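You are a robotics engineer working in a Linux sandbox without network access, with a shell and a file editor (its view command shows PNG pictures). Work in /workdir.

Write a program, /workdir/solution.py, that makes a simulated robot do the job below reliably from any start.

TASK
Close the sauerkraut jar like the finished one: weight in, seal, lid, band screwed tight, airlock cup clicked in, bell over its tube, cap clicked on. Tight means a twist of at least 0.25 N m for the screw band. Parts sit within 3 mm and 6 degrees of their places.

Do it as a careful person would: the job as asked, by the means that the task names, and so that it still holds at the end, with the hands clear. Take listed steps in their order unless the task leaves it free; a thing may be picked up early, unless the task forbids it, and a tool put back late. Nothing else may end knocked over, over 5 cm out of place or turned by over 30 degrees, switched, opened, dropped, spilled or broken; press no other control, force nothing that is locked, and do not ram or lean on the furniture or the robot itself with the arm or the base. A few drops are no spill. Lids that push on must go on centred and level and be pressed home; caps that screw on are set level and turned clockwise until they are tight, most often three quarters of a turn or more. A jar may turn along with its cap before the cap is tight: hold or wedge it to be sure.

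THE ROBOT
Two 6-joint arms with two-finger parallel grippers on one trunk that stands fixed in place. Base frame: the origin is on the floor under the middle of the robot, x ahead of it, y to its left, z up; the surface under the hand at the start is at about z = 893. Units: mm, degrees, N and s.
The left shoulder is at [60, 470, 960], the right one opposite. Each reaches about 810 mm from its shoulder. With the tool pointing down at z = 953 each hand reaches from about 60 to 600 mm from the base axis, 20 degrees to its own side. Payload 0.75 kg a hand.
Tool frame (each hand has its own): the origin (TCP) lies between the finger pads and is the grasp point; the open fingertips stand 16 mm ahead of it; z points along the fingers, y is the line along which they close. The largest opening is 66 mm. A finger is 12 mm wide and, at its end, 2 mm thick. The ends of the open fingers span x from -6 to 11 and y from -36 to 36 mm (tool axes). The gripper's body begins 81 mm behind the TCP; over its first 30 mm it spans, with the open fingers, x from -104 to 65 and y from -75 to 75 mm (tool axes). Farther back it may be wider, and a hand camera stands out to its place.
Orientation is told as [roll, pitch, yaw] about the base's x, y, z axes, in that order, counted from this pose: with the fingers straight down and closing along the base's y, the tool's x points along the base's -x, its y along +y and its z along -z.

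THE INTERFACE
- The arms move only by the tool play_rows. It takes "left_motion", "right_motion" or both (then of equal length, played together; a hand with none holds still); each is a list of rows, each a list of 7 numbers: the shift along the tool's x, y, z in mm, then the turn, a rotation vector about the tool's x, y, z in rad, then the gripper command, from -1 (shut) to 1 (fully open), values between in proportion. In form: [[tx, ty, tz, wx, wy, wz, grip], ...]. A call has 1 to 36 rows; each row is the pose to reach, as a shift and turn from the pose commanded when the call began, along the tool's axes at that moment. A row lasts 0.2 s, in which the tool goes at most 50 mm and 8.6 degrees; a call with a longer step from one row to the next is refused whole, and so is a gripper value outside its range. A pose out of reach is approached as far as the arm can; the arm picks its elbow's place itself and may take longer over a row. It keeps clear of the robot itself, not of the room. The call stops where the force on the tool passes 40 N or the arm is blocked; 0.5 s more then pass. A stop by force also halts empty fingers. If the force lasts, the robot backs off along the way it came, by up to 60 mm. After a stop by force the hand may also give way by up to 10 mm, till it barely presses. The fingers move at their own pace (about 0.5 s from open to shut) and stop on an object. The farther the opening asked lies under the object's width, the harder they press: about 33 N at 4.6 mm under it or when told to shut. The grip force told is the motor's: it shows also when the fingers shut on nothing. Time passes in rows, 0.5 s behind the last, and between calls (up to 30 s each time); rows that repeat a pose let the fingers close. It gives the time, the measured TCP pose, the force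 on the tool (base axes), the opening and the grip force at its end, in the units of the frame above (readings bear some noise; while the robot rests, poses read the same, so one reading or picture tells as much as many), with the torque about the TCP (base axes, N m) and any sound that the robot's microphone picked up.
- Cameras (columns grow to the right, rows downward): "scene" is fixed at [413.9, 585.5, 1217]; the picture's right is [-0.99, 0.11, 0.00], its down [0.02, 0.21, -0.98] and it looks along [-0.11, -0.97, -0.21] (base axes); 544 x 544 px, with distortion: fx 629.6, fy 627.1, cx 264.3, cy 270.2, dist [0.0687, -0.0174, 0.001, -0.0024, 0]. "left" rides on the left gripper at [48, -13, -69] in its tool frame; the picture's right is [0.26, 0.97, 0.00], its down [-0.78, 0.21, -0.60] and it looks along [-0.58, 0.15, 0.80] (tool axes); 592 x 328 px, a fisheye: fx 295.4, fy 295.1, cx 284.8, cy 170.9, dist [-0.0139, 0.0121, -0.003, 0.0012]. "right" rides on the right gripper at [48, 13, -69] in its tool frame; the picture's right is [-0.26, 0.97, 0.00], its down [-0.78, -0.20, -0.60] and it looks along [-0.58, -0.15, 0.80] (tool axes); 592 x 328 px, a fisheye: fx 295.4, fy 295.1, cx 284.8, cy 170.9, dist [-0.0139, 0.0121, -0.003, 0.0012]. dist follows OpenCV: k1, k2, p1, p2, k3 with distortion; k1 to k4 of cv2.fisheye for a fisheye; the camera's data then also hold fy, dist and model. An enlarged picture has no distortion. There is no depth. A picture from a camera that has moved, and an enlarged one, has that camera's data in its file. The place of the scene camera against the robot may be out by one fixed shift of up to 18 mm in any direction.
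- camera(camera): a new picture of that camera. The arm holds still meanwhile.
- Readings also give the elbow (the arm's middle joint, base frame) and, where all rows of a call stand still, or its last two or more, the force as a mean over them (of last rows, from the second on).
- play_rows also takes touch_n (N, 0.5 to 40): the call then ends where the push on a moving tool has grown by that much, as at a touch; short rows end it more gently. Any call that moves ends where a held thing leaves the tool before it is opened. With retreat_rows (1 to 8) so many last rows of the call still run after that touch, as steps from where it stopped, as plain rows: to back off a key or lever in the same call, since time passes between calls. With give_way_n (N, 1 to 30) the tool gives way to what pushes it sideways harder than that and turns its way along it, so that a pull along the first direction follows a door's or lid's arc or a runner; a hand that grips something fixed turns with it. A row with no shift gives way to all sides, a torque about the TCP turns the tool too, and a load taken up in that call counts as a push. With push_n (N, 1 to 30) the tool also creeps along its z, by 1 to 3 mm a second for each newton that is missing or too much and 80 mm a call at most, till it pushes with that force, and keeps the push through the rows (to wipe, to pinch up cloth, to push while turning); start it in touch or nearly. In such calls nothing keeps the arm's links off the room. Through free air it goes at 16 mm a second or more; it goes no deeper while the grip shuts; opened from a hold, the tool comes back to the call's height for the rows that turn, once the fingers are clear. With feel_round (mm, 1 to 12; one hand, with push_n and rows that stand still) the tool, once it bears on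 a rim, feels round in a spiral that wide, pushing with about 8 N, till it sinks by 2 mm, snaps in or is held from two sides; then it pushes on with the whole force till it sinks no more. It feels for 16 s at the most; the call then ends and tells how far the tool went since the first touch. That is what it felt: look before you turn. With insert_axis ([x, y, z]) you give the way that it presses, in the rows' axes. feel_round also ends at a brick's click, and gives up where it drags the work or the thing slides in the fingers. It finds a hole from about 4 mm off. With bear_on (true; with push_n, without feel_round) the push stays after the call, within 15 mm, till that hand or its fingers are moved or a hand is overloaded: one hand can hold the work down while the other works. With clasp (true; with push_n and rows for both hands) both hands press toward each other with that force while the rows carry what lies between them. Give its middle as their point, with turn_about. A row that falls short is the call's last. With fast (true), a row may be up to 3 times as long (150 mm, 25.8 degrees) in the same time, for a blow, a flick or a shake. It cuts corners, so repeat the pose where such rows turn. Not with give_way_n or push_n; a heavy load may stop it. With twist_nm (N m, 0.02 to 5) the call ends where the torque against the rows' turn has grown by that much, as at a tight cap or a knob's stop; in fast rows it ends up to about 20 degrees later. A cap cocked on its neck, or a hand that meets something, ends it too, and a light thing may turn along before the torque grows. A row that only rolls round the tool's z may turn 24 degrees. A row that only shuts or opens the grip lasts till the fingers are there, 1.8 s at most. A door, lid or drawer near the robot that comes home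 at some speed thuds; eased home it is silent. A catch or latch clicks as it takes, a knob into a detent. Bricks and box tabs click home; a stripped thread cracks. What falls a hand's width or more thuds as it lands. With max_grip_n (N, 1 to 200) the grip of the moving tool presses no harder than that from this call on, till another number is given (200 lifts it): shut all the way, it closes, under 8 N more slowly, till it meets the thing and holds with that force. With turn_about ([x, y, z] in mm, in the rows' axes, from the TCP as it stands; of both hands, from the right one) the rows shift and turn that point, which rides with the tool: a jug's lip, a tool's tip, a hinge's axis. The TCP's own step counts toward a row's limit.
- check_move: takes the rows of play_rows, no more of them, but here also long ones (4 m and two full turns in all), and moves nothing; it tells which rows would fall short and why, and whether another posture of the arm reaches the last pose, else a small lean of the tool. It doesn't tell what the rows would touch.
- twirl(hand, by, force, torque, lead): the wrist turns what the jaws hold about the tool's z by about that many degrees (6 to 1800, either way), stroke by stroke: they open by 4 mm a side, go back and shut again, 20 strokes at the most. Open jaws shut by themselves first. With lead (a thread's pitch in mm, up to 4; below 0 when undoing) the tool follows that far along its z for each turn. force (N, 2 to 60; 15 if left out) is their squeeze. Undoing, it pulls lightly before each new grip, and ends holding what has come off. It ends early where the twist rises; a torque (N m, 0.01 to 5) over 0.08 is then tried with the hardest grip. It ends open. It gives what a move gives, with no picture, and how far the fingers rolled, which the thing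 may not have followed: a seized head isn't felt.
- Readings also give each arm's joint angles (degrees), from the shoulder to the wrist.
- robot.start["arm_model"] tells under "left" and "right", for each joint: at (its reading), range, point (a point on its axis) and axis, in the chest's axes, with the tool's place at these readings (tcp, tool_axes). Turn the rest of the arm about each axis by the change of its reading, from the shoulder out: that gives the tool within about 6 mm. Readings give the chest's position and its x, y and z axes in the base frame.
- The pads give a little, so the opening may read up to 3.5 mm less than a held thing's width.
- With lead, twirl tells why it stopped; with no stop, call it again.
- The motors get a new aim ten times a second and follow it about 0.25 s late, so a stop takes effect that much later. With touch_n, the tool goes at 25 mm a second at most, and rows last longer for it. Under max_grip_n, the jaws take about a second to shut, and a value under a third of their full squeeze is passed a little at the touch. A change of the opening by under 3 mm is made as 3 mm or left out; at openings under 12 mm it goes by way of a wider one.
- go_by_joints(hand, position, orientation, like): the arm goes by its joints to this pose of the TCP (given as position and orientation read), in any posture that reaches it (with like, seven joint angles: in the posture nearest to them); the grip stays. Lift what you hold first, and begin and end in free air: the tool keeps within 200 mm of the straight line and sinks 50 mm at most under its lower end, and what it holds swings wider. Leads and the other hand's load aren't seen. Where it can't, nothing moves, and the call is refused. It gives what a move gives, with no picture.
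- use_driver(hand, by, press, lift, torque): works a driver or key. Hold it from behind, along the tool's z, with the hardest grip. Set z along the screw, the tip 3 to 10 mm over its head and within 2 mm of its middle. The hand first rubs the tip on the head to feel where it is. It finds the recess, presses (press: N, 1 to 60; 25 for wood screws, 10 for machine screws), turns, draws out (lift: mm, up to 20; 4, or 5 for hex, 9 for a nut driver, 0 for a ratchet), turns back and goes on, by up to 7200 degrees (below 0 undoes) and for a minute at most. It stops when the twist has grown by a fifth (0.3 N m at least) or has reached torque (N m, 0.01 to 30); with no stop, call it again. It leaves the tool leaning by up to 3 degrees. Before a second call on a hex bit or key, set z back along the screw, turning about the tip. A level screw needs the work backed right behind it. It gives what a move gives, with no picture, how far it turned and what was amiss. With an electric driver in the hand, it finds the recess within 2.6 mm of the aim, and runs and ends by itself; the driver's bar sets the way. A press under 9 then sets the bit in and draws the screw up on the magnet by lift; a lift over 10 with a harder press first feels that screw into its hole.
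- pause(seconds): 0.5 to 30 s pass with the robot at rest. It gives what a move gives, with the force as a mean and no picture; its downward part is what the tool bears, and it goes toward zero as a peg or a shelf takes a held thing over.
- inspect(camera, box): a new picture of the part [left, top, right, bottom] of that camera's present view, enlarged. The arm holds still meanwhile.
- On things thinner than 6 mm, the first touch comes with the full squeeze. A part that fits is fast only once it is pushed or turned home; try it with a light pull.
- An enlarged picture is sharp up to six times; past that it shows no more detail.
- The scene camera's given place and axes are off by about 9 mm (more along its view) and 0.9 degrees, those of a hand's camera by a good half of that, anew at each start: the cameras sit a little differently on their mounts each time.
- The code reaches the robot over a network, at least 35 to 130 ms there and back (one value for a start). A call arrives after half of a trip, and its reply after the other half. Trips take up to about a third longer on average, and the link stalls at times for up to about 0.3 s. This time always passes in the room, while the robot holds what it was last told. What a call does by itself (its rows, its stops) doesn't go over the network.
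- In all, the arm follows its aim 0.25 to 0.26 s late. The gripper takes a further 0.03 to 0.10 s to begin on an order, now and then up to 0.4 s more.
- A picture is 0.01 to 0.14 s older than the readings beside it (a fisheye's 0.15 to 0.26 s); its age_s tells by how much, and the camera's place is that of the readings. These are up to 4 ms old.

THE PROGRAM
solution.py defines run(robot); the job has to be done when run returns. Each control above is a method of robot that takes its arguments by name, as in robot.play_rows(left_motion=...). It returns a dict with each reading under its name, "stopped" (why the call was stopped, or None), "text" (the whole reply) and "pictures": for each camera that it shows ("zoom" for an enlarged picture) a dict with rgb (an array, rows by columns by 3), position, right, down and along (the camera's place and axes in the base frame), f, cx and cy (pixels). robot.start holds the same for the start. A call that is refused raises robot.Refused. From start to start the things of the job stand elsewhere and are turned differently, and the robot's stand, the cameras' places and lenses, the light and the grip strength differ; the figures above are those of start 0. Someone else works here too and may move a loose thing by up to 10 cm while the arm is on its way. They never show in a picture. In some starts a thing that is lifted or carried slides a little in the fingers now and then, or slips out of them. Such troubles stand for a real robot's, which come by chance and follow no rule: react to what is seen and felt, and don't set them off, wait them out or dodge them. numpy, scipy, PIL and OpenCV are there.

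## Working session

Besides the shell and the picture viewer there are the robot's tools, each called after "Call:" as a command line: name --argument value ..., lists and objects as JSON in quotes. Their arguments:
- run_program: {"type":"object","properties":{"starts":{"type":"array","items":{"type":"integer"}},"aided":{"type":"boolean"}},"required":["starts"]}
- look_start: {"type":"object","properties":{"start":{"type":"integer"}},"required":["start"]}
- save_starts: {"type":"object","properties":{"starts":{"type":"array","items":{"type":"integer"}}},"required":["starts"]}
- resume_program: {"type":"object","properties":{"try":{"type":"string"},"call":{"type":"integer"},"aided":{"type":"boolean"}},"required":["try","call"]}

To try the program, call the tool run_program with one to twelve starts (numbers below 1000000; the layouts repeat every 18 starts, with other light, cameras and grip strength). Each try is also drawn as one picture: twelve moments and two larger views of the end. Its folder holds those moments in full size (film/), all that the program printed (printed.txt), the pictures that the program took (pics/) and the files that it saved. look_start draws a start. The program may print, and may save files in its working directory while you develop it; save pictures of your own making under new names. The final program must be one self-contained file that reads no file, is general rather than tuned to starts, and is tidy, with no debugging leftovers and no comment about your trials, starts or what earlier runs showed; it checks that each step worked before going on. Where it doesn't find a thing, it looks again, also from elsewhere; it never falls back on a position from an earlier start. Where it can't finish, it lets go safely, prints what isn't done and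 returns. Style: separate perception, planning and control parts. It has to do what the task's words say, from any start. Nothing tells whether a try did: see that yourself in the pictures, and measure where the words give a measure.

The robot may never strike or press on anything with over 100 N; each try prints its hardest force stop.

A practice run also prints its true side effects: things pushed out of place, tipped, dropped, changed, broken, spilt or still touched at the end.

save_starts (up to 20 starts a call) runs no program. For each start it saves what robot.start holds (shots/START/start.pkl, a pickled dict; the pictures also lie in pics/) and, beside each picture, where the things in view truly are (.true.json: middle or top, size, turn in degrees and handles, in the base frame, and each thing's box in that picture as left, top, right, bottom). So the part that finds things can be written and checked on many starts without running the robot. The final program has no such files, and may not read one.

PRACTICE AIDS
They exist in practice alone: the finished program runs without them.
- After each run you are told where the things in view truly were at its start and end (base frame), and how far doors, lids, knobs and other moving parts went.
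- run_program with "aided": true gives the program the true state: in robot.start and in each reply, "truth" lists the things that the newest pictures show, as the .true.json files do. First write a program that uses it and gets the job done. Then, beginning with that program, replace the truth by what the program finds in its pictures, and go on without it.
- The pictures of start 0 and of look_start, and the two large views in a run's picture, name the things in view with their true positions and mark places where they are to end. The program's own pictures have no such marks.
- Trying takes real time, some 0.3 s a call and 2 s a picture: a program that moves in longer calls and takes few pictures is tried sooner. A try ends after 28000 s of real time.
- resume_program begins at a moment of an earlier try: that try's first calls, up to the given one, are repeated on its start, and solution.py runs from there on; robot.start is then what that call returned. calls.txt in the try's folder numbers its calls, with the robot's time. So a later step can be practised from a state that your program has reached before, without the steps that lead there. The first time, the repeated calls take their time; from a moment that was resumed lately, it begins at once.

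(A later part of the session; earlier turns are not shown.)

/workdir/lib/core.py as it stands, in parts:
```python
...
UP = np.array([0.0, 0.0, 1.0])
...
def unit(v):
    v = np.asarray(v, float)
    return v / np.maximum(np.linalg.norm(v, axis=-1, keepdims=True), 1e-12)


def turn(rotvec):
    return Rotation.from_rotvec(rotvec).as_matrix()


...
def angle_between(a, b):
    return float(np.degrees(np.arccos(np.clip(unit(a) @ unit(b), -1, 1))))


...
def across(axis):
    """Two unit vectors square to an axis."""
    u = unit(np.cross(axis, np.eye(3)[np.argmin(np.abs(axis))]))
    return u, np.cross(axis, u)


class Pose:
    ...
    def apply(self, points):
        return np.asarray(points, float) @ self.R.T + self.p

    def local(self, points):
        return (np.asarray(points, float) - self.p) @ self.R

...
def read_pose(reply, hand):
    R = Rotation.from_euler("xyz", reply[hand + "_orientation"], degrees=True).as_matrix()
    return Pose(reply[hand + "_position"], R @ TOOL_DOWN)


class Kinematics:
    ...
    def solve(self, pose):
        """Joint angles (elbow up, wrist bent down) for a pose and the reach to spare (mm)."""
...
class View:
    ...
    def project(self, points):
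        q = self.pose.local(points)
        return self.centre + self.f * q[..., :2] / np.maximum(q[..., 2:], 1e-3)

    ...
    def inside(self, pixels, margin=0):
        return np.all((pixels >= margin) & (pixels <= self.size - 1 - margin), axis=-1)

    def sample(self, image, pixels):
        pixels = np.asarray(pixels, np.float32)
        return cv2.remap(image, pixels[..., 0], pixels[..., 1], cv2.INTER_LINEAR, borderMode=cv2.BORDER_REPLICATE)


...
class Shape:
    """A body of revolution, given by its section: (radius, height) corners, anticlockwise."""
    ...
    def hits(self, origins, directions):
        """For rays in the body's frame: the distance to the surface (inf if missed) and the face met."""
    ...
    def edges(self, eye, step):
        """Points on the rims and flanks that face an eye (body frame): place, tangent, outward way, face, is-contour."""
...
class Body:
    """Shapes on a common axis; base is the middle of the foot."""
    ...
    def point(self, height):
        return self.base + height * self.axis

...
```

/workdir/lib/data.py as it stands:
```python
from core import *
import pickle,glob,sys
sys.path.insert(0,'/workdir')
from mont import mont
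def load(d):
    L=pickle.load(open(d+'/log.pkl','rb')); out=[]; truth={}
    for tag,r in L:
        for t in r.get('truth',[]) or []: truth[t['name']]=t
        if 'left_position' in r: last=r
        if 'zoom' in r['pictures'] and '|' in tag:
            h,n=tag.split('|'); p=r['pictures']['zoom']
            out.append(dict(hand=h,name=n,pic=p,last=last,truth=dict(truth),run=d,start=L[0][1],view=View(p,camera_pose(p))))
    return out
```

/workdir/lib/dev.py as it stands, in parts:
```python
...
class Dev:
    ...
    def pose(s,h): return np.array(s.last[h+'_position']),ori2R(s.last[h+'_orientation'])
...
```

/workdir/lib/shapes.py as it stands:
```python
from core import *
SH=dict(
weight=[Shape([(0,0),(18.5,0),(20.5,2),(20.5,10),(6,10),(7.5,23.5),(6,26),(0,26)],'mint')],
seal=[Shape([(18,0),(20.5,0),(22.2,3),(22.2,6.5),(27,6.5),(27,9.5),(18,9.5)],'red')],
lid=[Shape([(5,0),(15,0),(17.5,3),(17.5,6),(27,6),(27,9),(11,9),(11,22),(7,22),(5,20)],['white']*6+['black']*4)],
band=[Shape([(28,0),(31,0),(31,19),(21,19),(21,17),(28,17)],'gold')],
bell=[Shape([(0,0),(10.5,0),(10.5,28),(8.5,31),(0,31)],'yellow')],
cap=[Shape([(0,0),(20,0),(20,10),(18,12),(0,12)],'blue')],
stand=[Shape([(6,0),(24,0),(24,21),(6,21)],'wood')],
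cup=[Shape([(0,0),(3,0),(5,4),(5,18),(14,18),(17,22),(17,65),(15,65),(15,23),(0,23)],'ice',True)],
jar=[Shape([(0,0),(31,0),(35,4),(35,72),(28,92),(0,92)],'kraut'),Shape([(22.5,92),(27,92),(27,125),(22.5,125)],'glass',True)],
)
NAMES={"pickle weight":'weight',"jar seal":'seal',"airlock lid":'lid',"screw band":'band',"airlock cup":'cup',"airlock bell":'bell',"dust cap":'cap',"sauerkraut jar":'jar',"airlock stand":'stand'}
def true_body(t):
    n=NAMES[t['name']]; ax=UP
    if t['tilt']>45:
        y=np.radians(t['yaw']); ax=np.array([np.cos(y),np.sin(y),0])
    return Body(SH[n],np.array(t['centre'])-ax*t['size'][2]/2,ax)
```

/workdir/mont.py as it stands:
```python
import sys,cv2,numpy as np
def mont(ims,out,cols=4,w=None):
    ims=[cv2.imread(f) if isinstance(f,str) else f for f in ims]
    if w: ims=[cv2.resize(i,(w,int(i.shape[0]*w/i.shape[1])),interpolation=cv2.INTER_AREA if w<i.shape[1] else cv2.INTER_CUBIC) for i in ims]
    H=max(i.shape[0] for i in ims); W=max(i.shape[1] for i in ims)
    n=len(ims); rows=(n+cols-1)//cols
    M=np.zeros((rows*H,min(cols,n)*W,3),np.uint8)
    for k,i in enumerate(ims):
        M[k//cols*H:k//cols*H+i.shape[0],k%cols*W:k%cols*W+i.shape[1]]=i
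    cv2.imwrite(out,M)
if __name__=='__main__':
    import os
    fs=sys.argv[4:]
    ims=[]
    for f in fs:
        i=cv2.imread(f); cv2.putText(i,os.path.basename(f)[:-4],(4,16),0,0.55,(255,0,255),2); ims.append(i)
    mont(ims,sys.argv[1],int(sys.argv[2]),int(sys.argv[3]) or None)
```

View /workdir/v/a.png

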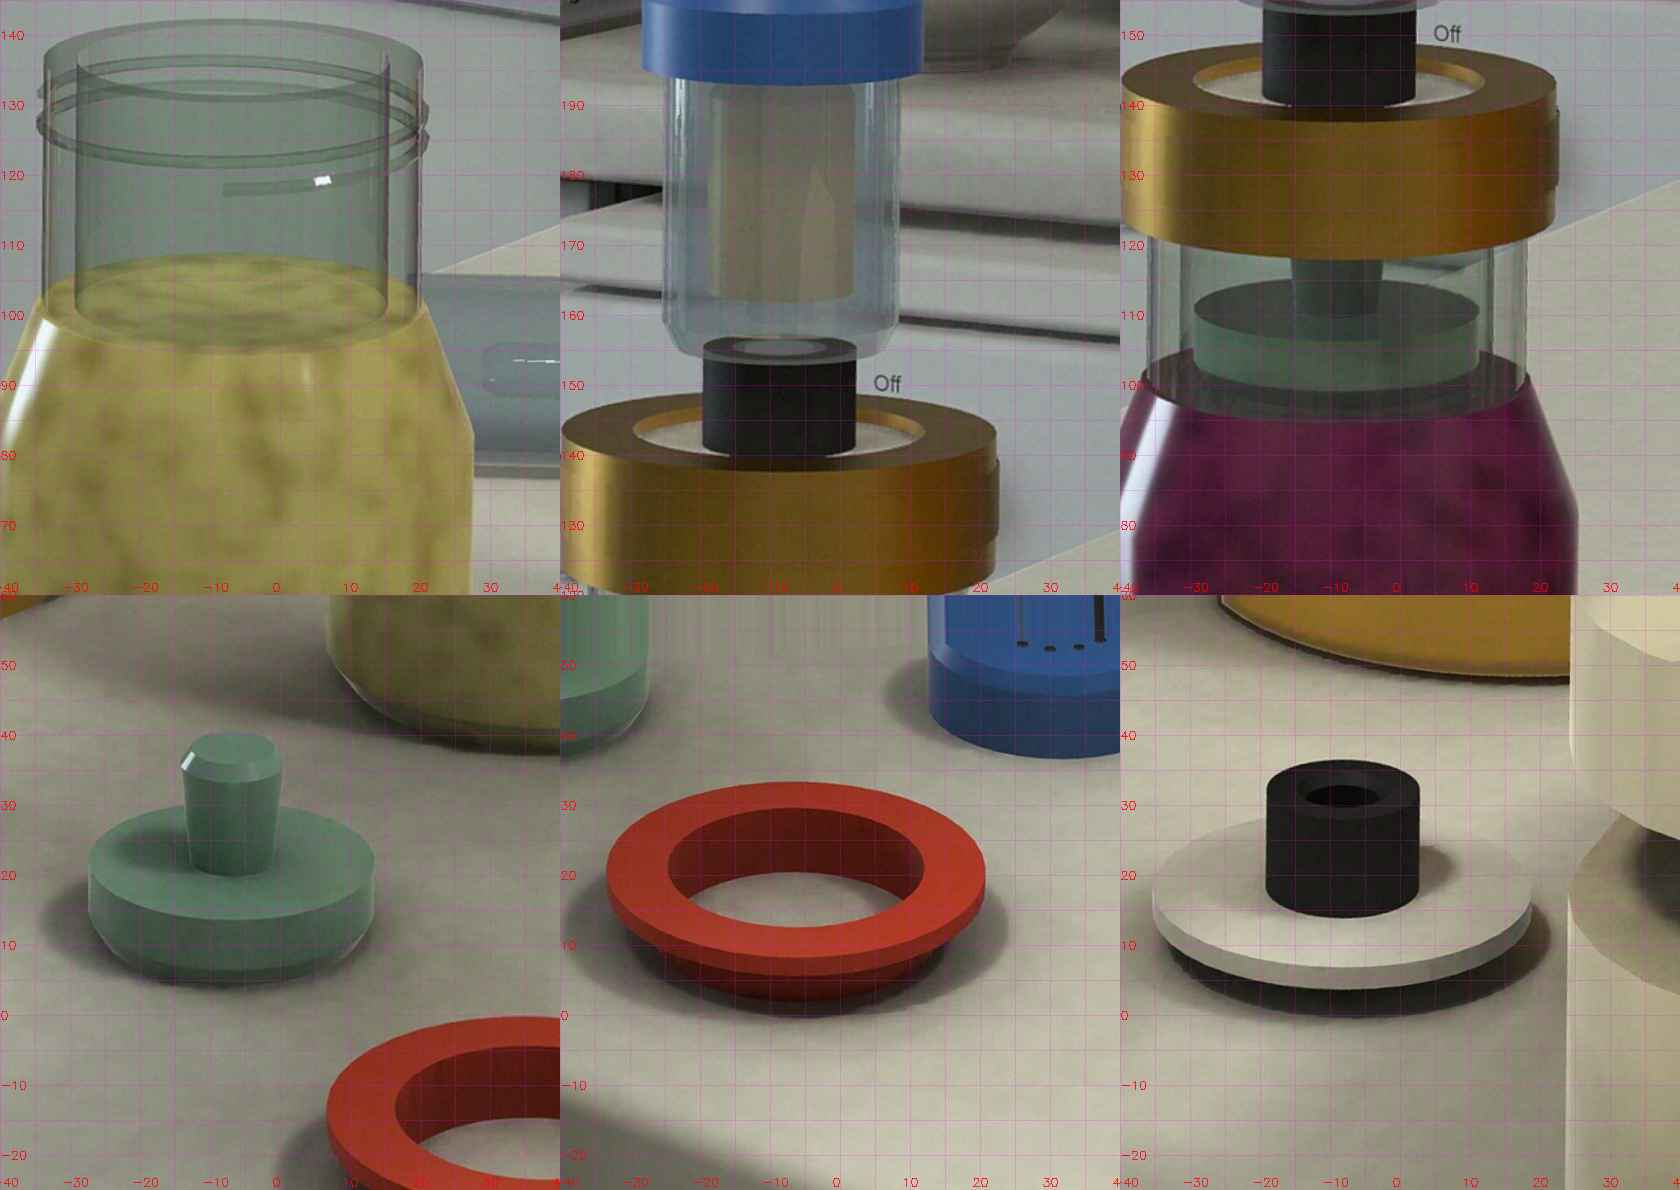

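```bash
cd /workdir; cat > lib/vis.py <<'E'
from core import *
from scipy.spatial import ConvexHull

# hue range (degrees), saturation range, value range
COLOURS = {
    "red": ((-14, 16), (0.45, 1), (0.08, 1)),
    "mint": ((115, 175), (0.14, 0.6), (0.12, 1)),
    "blue": ((205, 232), (0.45, 1), (0.12, 1)),
    "yellow": ((36, 58), (0.55, 1), (0.25, 1)),
    "gold": ((28, 54), (0.5, 1), (0.08, 1)),
    "wood": ((18, 40), (0.33, 0.7), (0.2, 1)),
    "kraut": ((48, 75), (0.25, 0.8), (0.15, 1)),
    "ice": ((170, 230), (0.07, 0.4), (0.25, 1)),
    "black": (None, (0, 0.5), (0, 0.27)),
    "white": (None, (0, 0.2), (0.4, 1)),
    "glass": (None, (0, 1), (0, 1)),
}


def within(x, low, high, soft):
    return np.clip(np.minimum(x - low, high - x) / soft + 1, 0, 1)


def likeness(view, colour):
    """Per pixel, from 0 to 1, how well it fits a part's colour."""
    if not hasattr(view,'maps'):
        view.maps = {}
        view.hsv = cv2.cvtColor(np.clip(view.smooth / (255 * getattr(view,'white',1)), 0, 4).astype(np.float32), cv2.COLOR_RGB2HSV)
    if colour not in view.maps:
        hue, saturation, value = COLOURS[colour]
        h, s, v = cv2.split(view.hsv)
        fit = within(s, *saturation, 0.35 * saturation[0] or 0.08) * within(np.minimum(v, 1), *value, 0.08)
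        if hue:
            fit *= within((h - np.mean(hue) + 180) % 360 - 180, -np.ptp(hue) / 2, np.ptp(hue) / 2, 6)
        view.maps[colour] = fit.astype(np.float32)
    return view.maps[colour]


FINGER = np.array([(5.5, 0, 16), (-4.5, 0, 16), (5.5, 2, 16), (-4.5, 2, 16), (22, 6, -52), (-34, 6, -52),
                   (27, 27, -45), (-38, 27, -45), (27, 27, -80), (-38, 27, -80), (27, 7, -80), (-38, 7, -80)], float)


class Fingers:
    """The two fingers as convex blocks that hide things."""

    def __init__(self, pose, opening):
        self.planes = []
        for side in (-1, 1):
            corners = (FINGER + (0, opening / 2, 0)) * (1, side, 1)
            self.planes.append(ConvexHull(pose.apply(corners)).equations - (0, 0, 0, 0.7))

    def depth(self, origins, directions):
        depth = np.full(len(directions), np.inf)
        for planes in self.planes:
            slope = directions @ planes[:, :3].T
            t = -(origins @ planes[:, :3].T + planes[:, 3]) / np.where(np.abs(slope) < 1e-9, 1e-9, slope)
            enter, leave = np.where(slope < 0, t, 0).max(1), np.where(slope >= 0, t, np.inf).min(1)
            depth = np.where(enter < leave, np.minimum(depth, enter), depth)
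        return depth


def nearest(things, eye, directions):
    return np.min([np.full(len(directions), np.inf)] + [thing.depth(eye[None], directions) for thing in things], axis=0)


class Outline:
    """The edge points of a body that a view should show."""

    def __init__(self, view, body, others, spacing=7):
        frame, eye = body.frame(), view.pose.p
        step = max(0.7, spacing * np.linalg.norm(body.point(body.shapes[-1].height) - eye) / view.f)
        rows = []
        for k,shape in enumerate(body.shapes):
            points, tangents, outward, faces, contour, ids = shape.edges(frame.local(eye), step)
            rows.append((frame.apply(points), tangents @ frame.R.T, outward @ frame.R.T,
                         np.array(shape.colours, "U8")[faces], contour, ids+np.sign(ids+.5)*100*k))
        points, tangents, outward, colours, contour, ids = (np.concatenate(part) for part in zip(*rows))
        pixels = view.project(points)
        along = unit(view.project(points + 0.01 * tangents) - pixels)
        normals = np.c_[-along[:, 1], along[:, 0]]
        normals *= np.where(np.sum(normals * (view.project(points + 0.01 * outward) - pixels), 1) < 0, -1, 1)[:, None]
        lifted = points + 0.25 * outward - eye
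        keep = view.inside(pixels, 4) & (view.pose.local(points)[:, 2] > 10)
        keep &= nearest([body, *others], eye, unit(lifted)) > np.linalg.norm(lifted, axis=1) - 0.3
        beyond = body.depth(eye[None], view.rays(pixels + 3 * normals), with_clear=False)
        border = contour & np.isinf(beyond)
        self.points, self.pixels, self.normals, self.colours, self.border, self.ids = (
            part[keep] for part in (points, pixels, normals, colours, border, ids))


def edge_strength(view, pixels, normals, reach):
    """The colour contrast across each of these lines, at whole-pixel offsets from -reach to reach."""
    offsets = np.arange(-reach - 1, reach + 2)
    lines = pixels[:, None] + offsets[None, :, None] * normals[:, None]
    along = np.c_[-normals[:, 1], normals[:, 0]][:, None]
    strips = [np.log(view.sample(view.smooth, lines + k * along) + 20) for k in (-3, -1.5, 0, 1.5, 3)]
    mean = np.mean(strips, axis=0)
    contrast = np.linalg.norm(mean[:, 2:] - mean[:, :-2], axis=2)
    sideways = np.linalg.norm(strips[4] - strips[0], axis=2)[:, 1:-1] / 3
    return np.maximum(contrast - sideways, 0) * view.inside(lines[:, 1:-1], 1), lines[:, 1:-1]


def find_edges(view, outline, reach):
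    """For each outline point, the offset to the likeliest edge in the picture and the trust in it."""
    strength, lines = edge_strength(view, outline.pixels, outline.normals, reach + 1)
    before, here, after = strength[:, :-2], strength[:, 1:-1], strength[:, 2:]
    lines = lines[:, 1:-1]
    offsets = np.arange(-reach, reach + 1) + 0.5 * (before - after) / np.minimum(before - 2 * here + after, -1e-6)
    trust = ((here >= before) & (here > after)) * here ** 2 / (here ** 2 + 0.035 ** 2)
    for colour in set(outline.colours):
        rows = outline.colours == colour
        if colour == "glass":
            continue
        fit = likeness(view, colour)
        inner, outer = (view.sample(fit, lines[rows] + k * outline.normals[rows][:, None]) for k in (-3, 3))
        trust[rows] *= np.where(outline.border[rows][:, None], (0.1 + 0.9 * inner) * (1 - 0.6 * outer),
                                0.6 * (0.1 + 0.9 * np.maximum(inner, outer)))
    best = np.argmax(trust * np.exp(-0.5 * (np.arange(-reach, reach + 1) / (0.6 * reach)) ** 2), axis=1)
    rows = np.arange(len(best))
    return np.clip(offsets[rows, best], -reach - 1, reach + 1), trust[rows, best]


def offset_rates(view, points, normals):
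    """How fast each point's picture moves along its normal (px) as the point moves (mm)."""
    q = view.pose.local(points)
    rates = np.c_[normals, -np.sum(normals * q[:, :2], 1) / q[:, 2]] * view.f / q[:, 2:]
    return rates @ view.pose.R.T


def refine(view, guess, others=(), start=None, shift_sd=10.0, tilt_sd=5.0, reaches=(16, 12, 8, 6, 4, 3, 3)):
    """Fit a body's pose to the edges in a view. The guess serves as a prior."""
    body = start or guess
    height = guess.shapes[-1].height * 0.75
    prior = np.array([1 / shift_sd] * 3 + [1 / np.radians(tilt_sd)] * 2)
    body.support, body.seen, body.spread = 0.0, 0, np.full(5,np.inf)
    for reach in reaches:
        outline = Outline(view, body, others)
        if len(outline.points) < 12:
            break
        offsets, trust = find_edges(view, outline, reach)
        pivot, sideways = body.point(height), np.array(across(body.axis)).T
        rates = offset_rates(view, outline.points, outline.normals)
        rates = np.c_[rates, np.cross(outline.points - pivot, rates) @ sideways]
        back = np.r_[guess.point(height) - pivot, np.cross(body.axis, guess.axis) @ sideways]
        change, noise = np.zeros(5), 0.7 + 0.6 * reach
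        for scale in (reach, 0.6 * reach, 0.4 * reach, 0.3 * reach):
            weight = trust / (1 + ((offsets - rates @ change) / scale) ** 2) ** 2 / noise ** 2
            matrix = rates.T @ (rates * weight[:, None]) + np.diag(prior ** 2)
            change = np.linalg.solve(matrix, rates.T @ (weight * offsets) + prior ** 2 * back)
        axis = turn(sideways @ change[3:]) @ body.axis
        body = Body(body.shapes, pivot + change[:3] - height * axis, axis)
        good = np.minimum(trust / 0.35, 1) * (np.abs(offsets - rates @ change) < 1.5)
        body.support, body.seen = float(np.mean(good[outline.border])) if outline.border.any() else 0.0, int(outline.border.sum())
        body.score=float(good.mean())
        body.spread = np.sqrt(np.diag(np.linalg.inv(matrix)))
    return body


def acquire(view, guess, others=(), within_mm=25.0, scales=(0.88, 0.94, 1, 1.06, 1.13)):
    """Slide the body's silhouette over the picture to where its colour is."""
    cell, eye = 6, view.pose.p
    count = view.size[0] // cell
    pixels = (np.mgrid[:count, :count].T.reshape(-1, 2) + 0.5) * cell - 0.5
    rays = view.rays(pixels)
    middle = guess.point(guess.shapes[0].height / 2)
    distance = np.linalg.norm(middle - eye)
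    shown = (nearest(others, eye, rays) > distance).reshape(count, count)
    reach = int(np.ceil(within_mm * view.f / distance / cell))
    best = (-np.inf, guess)
    for scale in scales:
        body = Body(guess.shapes, guess.base + (scale - 1) * (middle - eye), guess.axis)
        frame, score = body.frame(), 0
        pad=min(reach,count//3)
        wide = (np.mgrid[-pad:count+pad, -pad:count+pad].T.reshape(-1, 2) + 0.5) * cell - 0.5
        wr=view.rays(wide)
        depths, faces = zip(*(shape.hits(frame.local(eye)[None], wr @ frame.R) for shape in body.shapes))
        front = np.argmin([d + 1e3 * shape.clear for d, shape in zip(depths, body.shapes)], axis=0)
        for k, shape in enumerate(body.shapes):
            for colour in set(shape.colours) - {"glass", "white"}:
                mask = np.isfinite(depths[k]) & (front == k) & (np.array(shape.colours)[faces[k]] == colour)
                mask = mask.reshape(count+2*pad, -1).astype(np.float32)
                rim = cv2.dilate(mask, np.ones((7, 7))) - mask
                fit = cv2.resize(likeness(view, colour)[:count*cell,:count*cell], (count, count), interpolation=cv2.INTER_AREA)
                evidence = np.pad((2 * fit - 1) * shown, reach+pad).astype(np.float32)
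                score = score + cv2.matchTemplate(evidence, mask, cv2.TM_CCORR) - cv2.matchTemplate(np.pad(fit*shown,reach+pad).astype(np.float32), rim, cv2.TM_CCORR)
        shift = np.mgrid[-reach:reach + 1, -reach:reach + 1].T
        score = score - 0.05*np.abs(score).max() * (np.sum(shift ** 2, -1) / reach ** 2+((scale-1)/0.15)**2)
        row, column = np.unravel_index(np.argmax(score), score.shape)
        if score[row, column] > best[0]:
            centre=body.point(guess.shapes[0].height / 2)
            moved = eye + view.rays(view.project(centre) + cell * shift[row, column]) * distance * scale
            best = (score[row, column], Body(guess.shapes, body.base + moved - centre, guess.axis))
    return best[1]
E
cat >> lib/data.py <<'E'
def draw(view,bodies,others=(),text=''):
    from vis import Outline,find_edges
    im=view.rgb[...,::-1].copy()
    for b in bodies:
        o=Outline(view,b,[x for x in others if x is not b])
        if len(o.points)==0: continue
        off,tr=find_edges(view,o,3)
        for p,bd,f,t in zip(o.pixels,o.border,off,tr):
            c=((0,255,0) if bd else (255,255,0)) if abs(f)<1.5 and t>0.2 else (255,0,255)
            cv2.circle(im,(int(p[0]*16),int(p[1]*16)),26,c,-1,cv2.LINE_AA,4)
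    cv2.putText(im,text,(4,22),0,0.75,(0,0,0),4);cv2.putText(im,text,(4,22),0,0.75,(255,255,255),2)
    return im
def whiten(v):
    x=v.smooth.reshape(-1,3); m=x.max(1); s=1-x.min(1)/np.maximum(m,1)
    k=(m>100)&(m<250)&(s<0.25); w=np.median(x[k]/x[k].mean(1,keepdims=True),0) if k.sum()>1000 else np.ones(3)
    return w.astype('f4')
E
cat > t.py <<'E'
import sys,time; sys.path.insert(0,'lib')
from data import *
from shapes import *
from vis import *
S=sum((load(d) for d in sorted(glob.glob('runs/007*'))),[])
ims={};fits=[]
for i,s in enumerate(S):
    if s['name'] not in NAMES: continue
    v=s['view']; w=next(x for x in S[i:] if x['name']=='wide'); v.white=whiten(w['view'])
    g=true_body(s['truth'][s['name']]); F=Fingers(read_pose(s['last'],s['hand']),s['last'][s['hand']+'_grip_width'])
    t=time.time(); a=acquire(v,g,[F]); t1=time.time(); b=refine(v,g,[F],a);  b=refine(v,g,[F],b)
    ims.setdefault(s['name'],[]).append(draw(v,[b],[F],'%.2f d%.0f a%.1f'%(b.support,np.linalg.norm(b.base-g.base),angle_between(b.axis,g.axis))))
    fits.append((NAMES[s['name']],v,F,g,b,s['run'],s['hand'],s['last']))
print(t1-t,time.time()-t1,{k:len(v) for k,v in ims.items()})
pickle.dump(fits,open('fits.pkl','wb'))
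mont(sum((v[::max(1,len(v)//3)][:3] for v in ims.values()),[]),'v/a.png',6,320)
E
python3 t.py
```

```text
0.12099862098693848 0.11978363990783691 {'pickle weight': 12, 'jar seal': 10, 'screw band': 8, 'airlock bell': 12, 'sauerkraut jar': 24, 'dust cap': 3, 'airlock lid': 2, 'airlock cup': 2}
```

View /workdir/v/a.png

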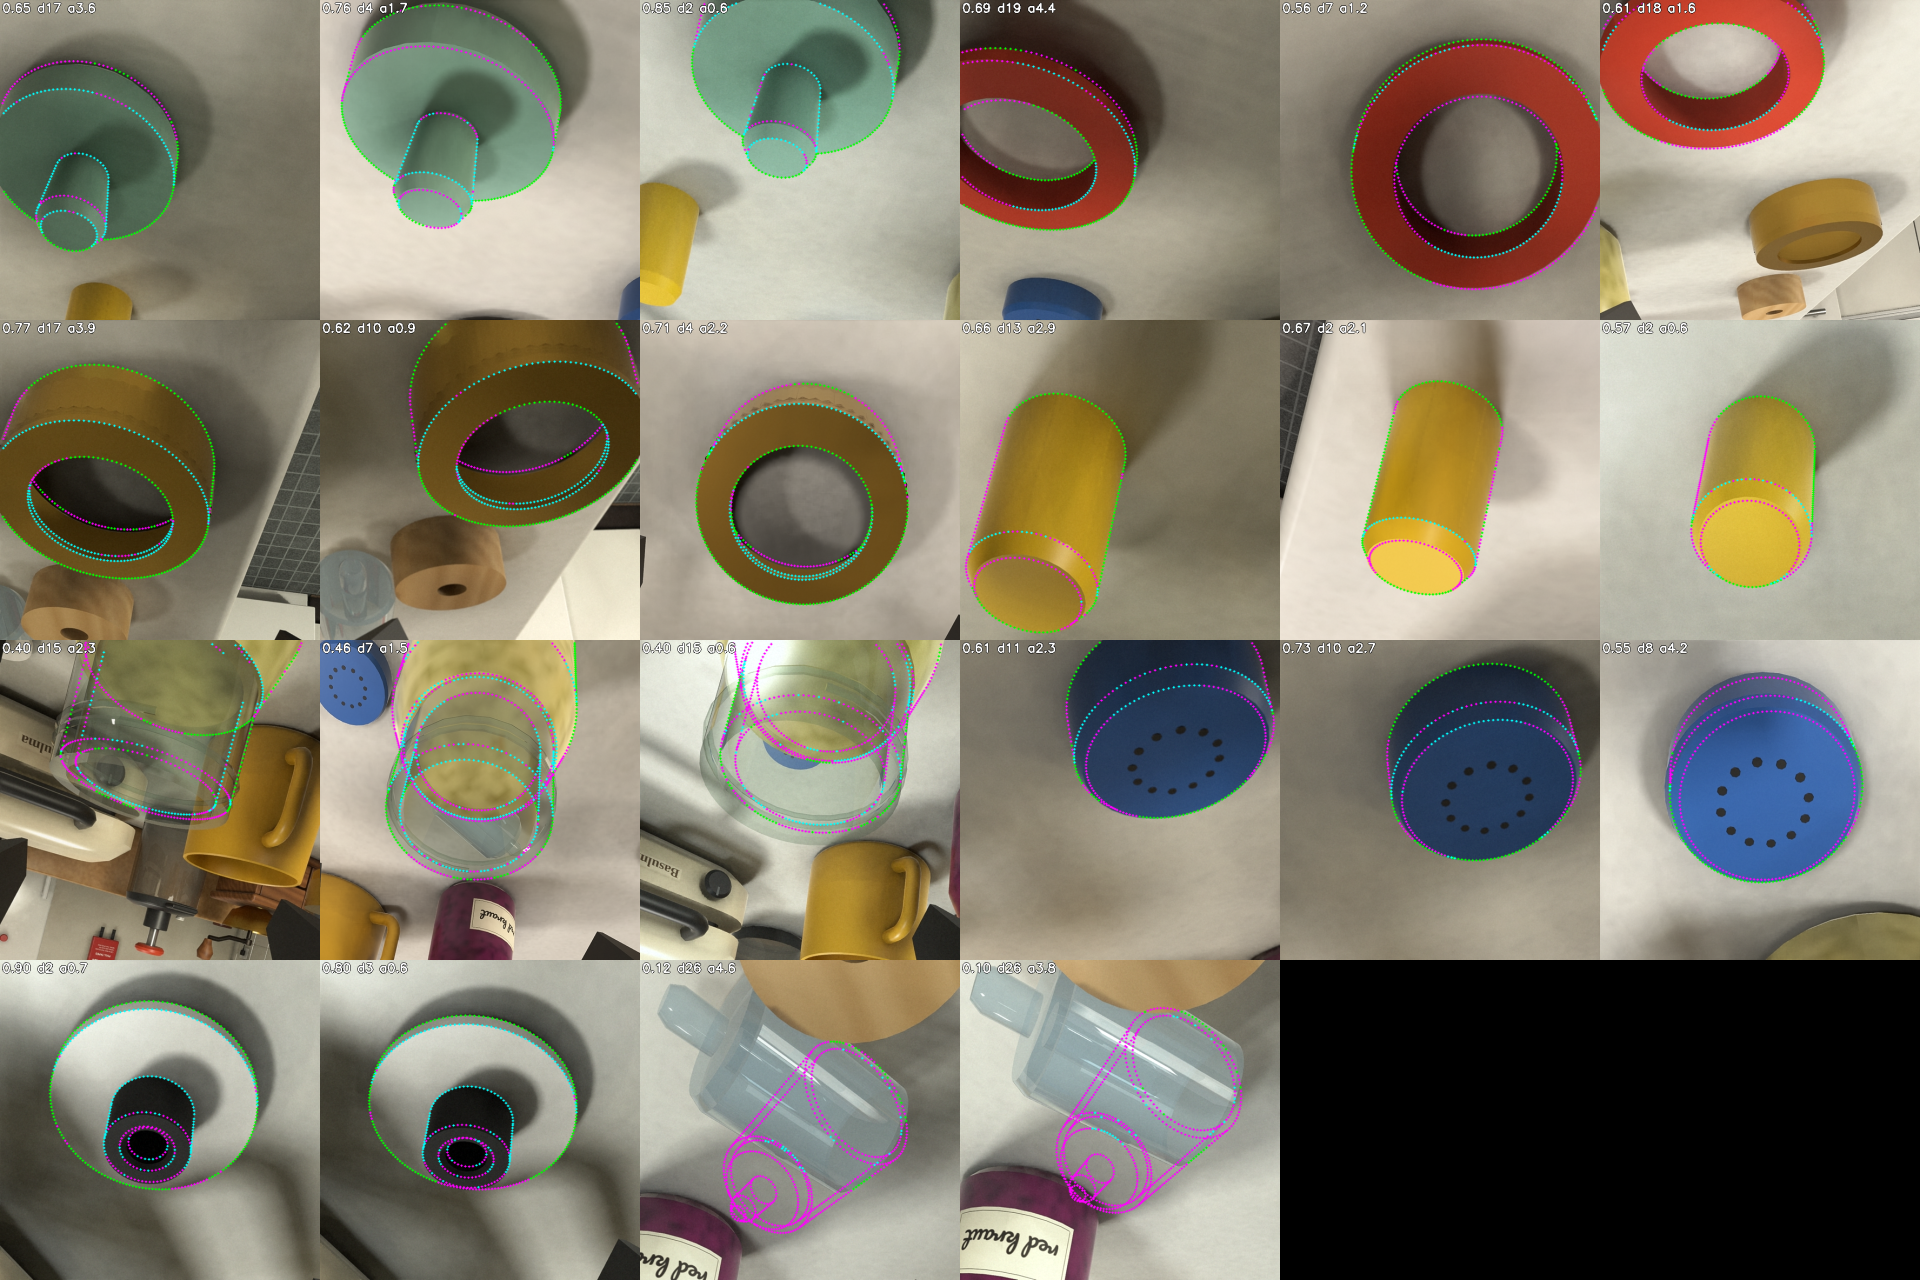

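```bash
cd /workdir; cat > lib/shapes.py <<'E'
from core import *
import json,os
P0=dict(
weight=dict(r0=17,h0=4,h1=11,k0=6,k1=7.2,h2=23.5,k2=6),
seal=dict(ri=18,r0=19,h0=4,r1=21.5,h1=7),
lid=dict(h1=6,h2=9,g=11,c=7,hc=20,ri=5),
band=dict(ri=28,rh=20.5,h=17,H=19),
bell=dict(h=28,r=8.5,H=31),
cap=dict(h=10,r=18,H=12),
stand=dict(ri=6,H=21),
cup=dict(s0=3,h0=4,s=5,h1=17,r0=14,h2=21,ri=15.5,h3=23,t=5,ht=48),
jar=dict(r0=31,h0=4,R=35,h1=72,r2=27.5,h2=90,ri=22,H=125),
)
def build(n,p):
    p=type('P',(),p)
    if n=='weight': return [Shape([(0,0),(p.r0,0),(20.5,p.h0),(20.5,p.h1),(p.k0,p.h1),(p.k1,p.h2),(p.k2,26),(0,26)],'mint')]
    if n=='seal': return [Shape([(p.ri,0),(p.r0,0),(p.r1,p.h0),(p.r1,p.h1),(27,p.h1),(27,9.5),(p.ri,9.5)],'red')]
    if n=='lid': return [Shape([(p.ri,0),(15,0),(17.5,3),(17.5,p.h1),(27,p.h1),(27,p.h2),(p.g,p.h2),(p.g,22),(p.c,22),(p.ri,p.hc)],['white']*6+['black']*4)]
    if n=='band': return [Shape([(p.ri,0),(31,0),(31,p.H),(p.rh,p.H),(p.rh,p.h),(p.ri,p.h)],'gold')]
    if n=='bell': return [Shape([(0,0),(10.5,0),(10.5,p.h),(p.r,p.H),(0,p.H)],'yellow')]
    if n=='cap': return [Shape([(0,0),(20,0),(20,p.h),(p.r,p.H),(0,p.H)],'blue')]
    if n=='stand': return [Shape([(p.ri,0),(24,0),(24,p.H),(p.ri,p.H)],'wood')]
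    if n=='cup': return [Shape([(0,0),(p.s0,0),(p.s,p.h0),(p.s,p.h1),(p.r0,p.h1),(17,p.h2),(17,65),(0,65)],'ice')]
    if n=='jar': return [Shape([(0,0),(p.r0,0),(p.R,p.h0),(p.R,p.h1),(p.r2,p.h2),(0,p.h2)],'kraut'),Shape([(p.ri,p.h2),(27,p.h2),(27,p.H),(p.ri,p.H)],'glass',True)]
if os.path.exists('/workdir/dims.json'):
    for k,v in json.load(open('/workdir/dims.json')).items(): P0[k].update(v)
SH={n:build(n,p) for n,p in P0.items()}
NAMES={"pickle weight":'weight',"jar seal":'seal',"airlock lid":'lid',"screw band":'band',"airlock cup":'cup',"airlock bell":'bell',"dust cap":'cap',"sauerkraut jar":'jar',"airlock stand":'stand'}
def true_body(t,sign=1):
    n=NAMES[t['name']]; ax=UP
    if t['tilt']>45:
        y=np.radians(t['yaw']-90*sign); ax=np.array([np.cos(y),np.sin(y),0])
    return Body(SH[n],np.array(t['centre'])-ax*t['size'][2]/2,ax)
E
cat > dimfit.py <<'E'
import sys,time; sys.path.insert(0,'lib')
from data import *
from shapes import *
from vis import *
def dimfit(n,F,fixed=(),reaches=(10,8,8,6,5,4,4,3,3,3)):
    p=dict(P0[n]); keys=[k for k in p if k not in fixed]
    B=[f[4] for f in F]
    for reach in reaches:
        sh=build(n,p); dC=[]
        for k in keys:
            s2=build(n,dict(p,**{k:p[k]+1})); dC.append([b.corners-a.corners for a,b in zip(sh,s2)])
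        rows=[]
        for j,f in enumerate(F):
            v=f[1]; b=B[j]=Body(sh,B[j].base,B[j].axis); o=Outline(v,b,f[2] if isinstance(f[2],list) else [f[2]]); off,tr=find_edges(v,o,reach)
            r=offset_rates(v,o.points,o.normals); sw=np.array(across(b.axis)).T
            z=(o.points-b.base)@b.axis; rad=unit(o.points-b.base-z[:,None]*b.axis); J=np.zeros((len(r),len(keys)))
            for m,i in enumerate(o.ids.astype(int)):
                s,c=divmod(i if i>=0 else -1-i,100)
                for q in range(len(keys)):
                    d=dC[q][s][c]
                    if i<0:
                        c2=(c+1)%len(sh[s].corners); t=(z[m]-sh[s].corners[c,1])/(sh[s].corners[c2,1]-sh[s].corners[c,1]); d=d*(1-t)+t*dC[q][s][c2]
                    J[m,q]=r[m]@(d[0]*rad[m]+d[1]*b.axis)
            A=np.zeros((len(r),5*len(F)+len(keys))); A[:,5*j:5*j+5]=np.c_[r,np.cross(o.points-b.base,r)@sw]; A[:,5*len(F):]=J
            rows.append((A,off,tr))
        A,off,tr=(np.concatenate(x) for x in zip(*rows)); x=np.zeros(A.shape[1])
        for sc in (reach,.6*reach,.5*reach):
            w=tr/(1+((off-A@x)/sc)**2)**2; M=A.T@(A*w[:,None])+np.diag([1,1,1,300,300]*len(F)+[30]*len(keys)); x=np.linalg.solve(M,A.T@(w*off))
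        for j in range(len(F)):
            b=B[j]; B[j]=Body(sh,b.base+x[5*j:5*j+3],turn(np.array(across(b.axis)).T@x[5*j+3:5*j+5])@b.axis)
        for q,k in enumerate(keys): p[k]+=x[5*len(F)+q]
    sd=np.sqrt(np.diag(np.linalg.inv(M)))[5*len(F):]
    print(n,len(F),{k:(round(float(p[k]),2),round(float(s),2)) for k,s in zip(keys,sd)},'inl',np.mean((np.abs(off)<1.5)&(tr>.2)).round(2))
    return {k:float(v) for k,v in p.items()},B
if __name__=='__main__':
    fits=pickle.load(open('fits.pkl','rb')); out={}; ims=[]
    for n in P0:
        F=[f for f in fits if f[0]==n and f[4].support>0.4]
        if not F: continue
        out[n],B=dimfit(n,F)
        ims+=[draw(f[1],[b],[f[2]],n) for f,b in list(zip(F,B))[::max(1,len(F)//3)][:(3 if n=='jar' else 2 if n=='cup' else 1)]]
    json.dump(out,open('dims.json','w')); mont(ims,'v/a.png',4,450)
E
python3 t.py; python3 dimfit.py;python3 t.py; python3 dimfit.py
```

```text
0.12803173065185547 0.13043689727783203 {'pickle weight': 12, 'jar seal': 10, 'screw band': 8, 'airlock bell': 12, 'sauerkraut jar': 24, 'dust cap': 3, 'airlock lid': 2, 'airlock cup': 2}
weight 12 {'r0': (17.69, 0.05), 'h0': (2.91, 0.02), 'h1': (9.96, 0.02), 'k0': (6.04, 0.01), 'k1': (7.52, 0.01), 'h2': (23.96, 0.02), 'k2': (5.99, 0.01)} inl 0.91
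seal 10 {'ri': (18.35, 0.0), 'r0': (19.0, 0.18), 'h0': (4.0, 0.18), 'r1': (21.5, 0.18), 'h1': (6.96, 0.02)} inl 0.97
lid 2 {'h1': (5.09, 0.04), 'h2': (8.13, 0.03), 'g': (10.88, 0.01), 'c': (6.67, 0.02), 'hc': (20.52, 0.05), 'ri': (5.25, 0.03)} inl 0.93
band 8 {'ri': (29.09, 0.03), 'rh': (20.84, 0.01), 'h': (16.9, 0.03), 'H': (18.89, 0.03)} inl 0.87
bell 12 {'h': (28.14, 0.04), 'r': (9.0, 0.01), 'H': (31.21, 0.04)} inl 0.89
cap 3 {'h': (9.84, 0.04), 'r': (18.82, 0.02), 'H': (12.42, 0.04)} inl 0.84
cup 1 {'s0': (3.34, 0.09), 'h0': (2.92, 0.14), 's': (4.84, 0.03), 'h1': (16.84, 0.08), 'r0': (14.04, 0.11), 'h2': (20.38, 0.12), 'ri': (15.5, 0.18), 'h3': (23.0, 0.18), 't': (5.0, 0.18), 'ht': (48.0, 0.18)} inl 0.5
jar 23 {'r0': (31.0, 0.18), 'h0': (4.0, 0.18), 'R': (34.56, 0.01), 'h1': (69.94, 0.11), 'r2': (27.14, 0.01), 'h2': (91.38, 0.1), 'ri': (22.26, 0.0), 'H': (125.45, 0.1)} inl 0.71
0.11481595039367676 0.12875032424926758 {'pickle weight': 12, 'jar seal': 10, 'screw band': 8, 'airlock bell': 12, 'sauerkraut jar': 24, 'dust cap': 3, 'airlock lid': 2, 'airlock cup': 2}
weight 12 {'r0': (17.7, 0.05), 'h0': (2.91, 0.02), 'h1': (9.96, 0.02), 'k0': (6.04, 0.01), 'k1': (7.52, 0.01), 'h2': (23.96, 0.02), 'k2': (5.99, 0.01)} inl 0.91
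seal 10 {'ri': (18.35, 0.0), 'r0': (19.0, 0.18), 'h0': (4.0, 0.18), 'r1': (21.5, 0.18), 'h1': (6.96, 0.02)} inl 0.97
lid 2 {'h1': (5.09, 0.04), 'h2': (8.13, 0.03), 'g': (10.88, 0.01), 'c': (6.67, 0.02), 'hc': (20.52, 0.05), 'ri': (5.25, 0.03)} inl 0.93
band 7 {'ri': (29.12, 0.03), 'rh': (20.85, 0.01), 'h': (16.89, 0.04), 'H': (18.9, 0.03)} inl 0.89
bell 12 {'h': (28.14, 0.04), 'r': (9.0, 0.01), 'H': (31.21, 0.04)} inl 0.89
cap 3 {'h': (9.84, 0.04), 'r': (18.81, 0.02), 'H': (12.42, 0.04)} inl 0.84
cup 2 {'s0': (3.32, 0.08), 'h0': (2.82, 0.12), 's': (4.85, 0.02), 'h1': (16.42, 0.06), 'r0': (13.52, 0.12), 'h2': (19.66, 0.09), 'ri': (15.5, 0.18), 'h3': (23.0, 0.18), 't': (5.0, 0.18), 'ht': (48.0, 0.18)} inl 0.46
jar 22 {'r0': (31.0, 0.18), 'h0': (4.01, 0.18), 'R': (34.54, 0.01), 'h1': (70.1, 0.11), 'r2': (27.12, 0.01), 'h2': (91.36, 0.1), 'ri': (22.25, 0.0), 'H': (125.39, 0.1)} inl 0.66
```

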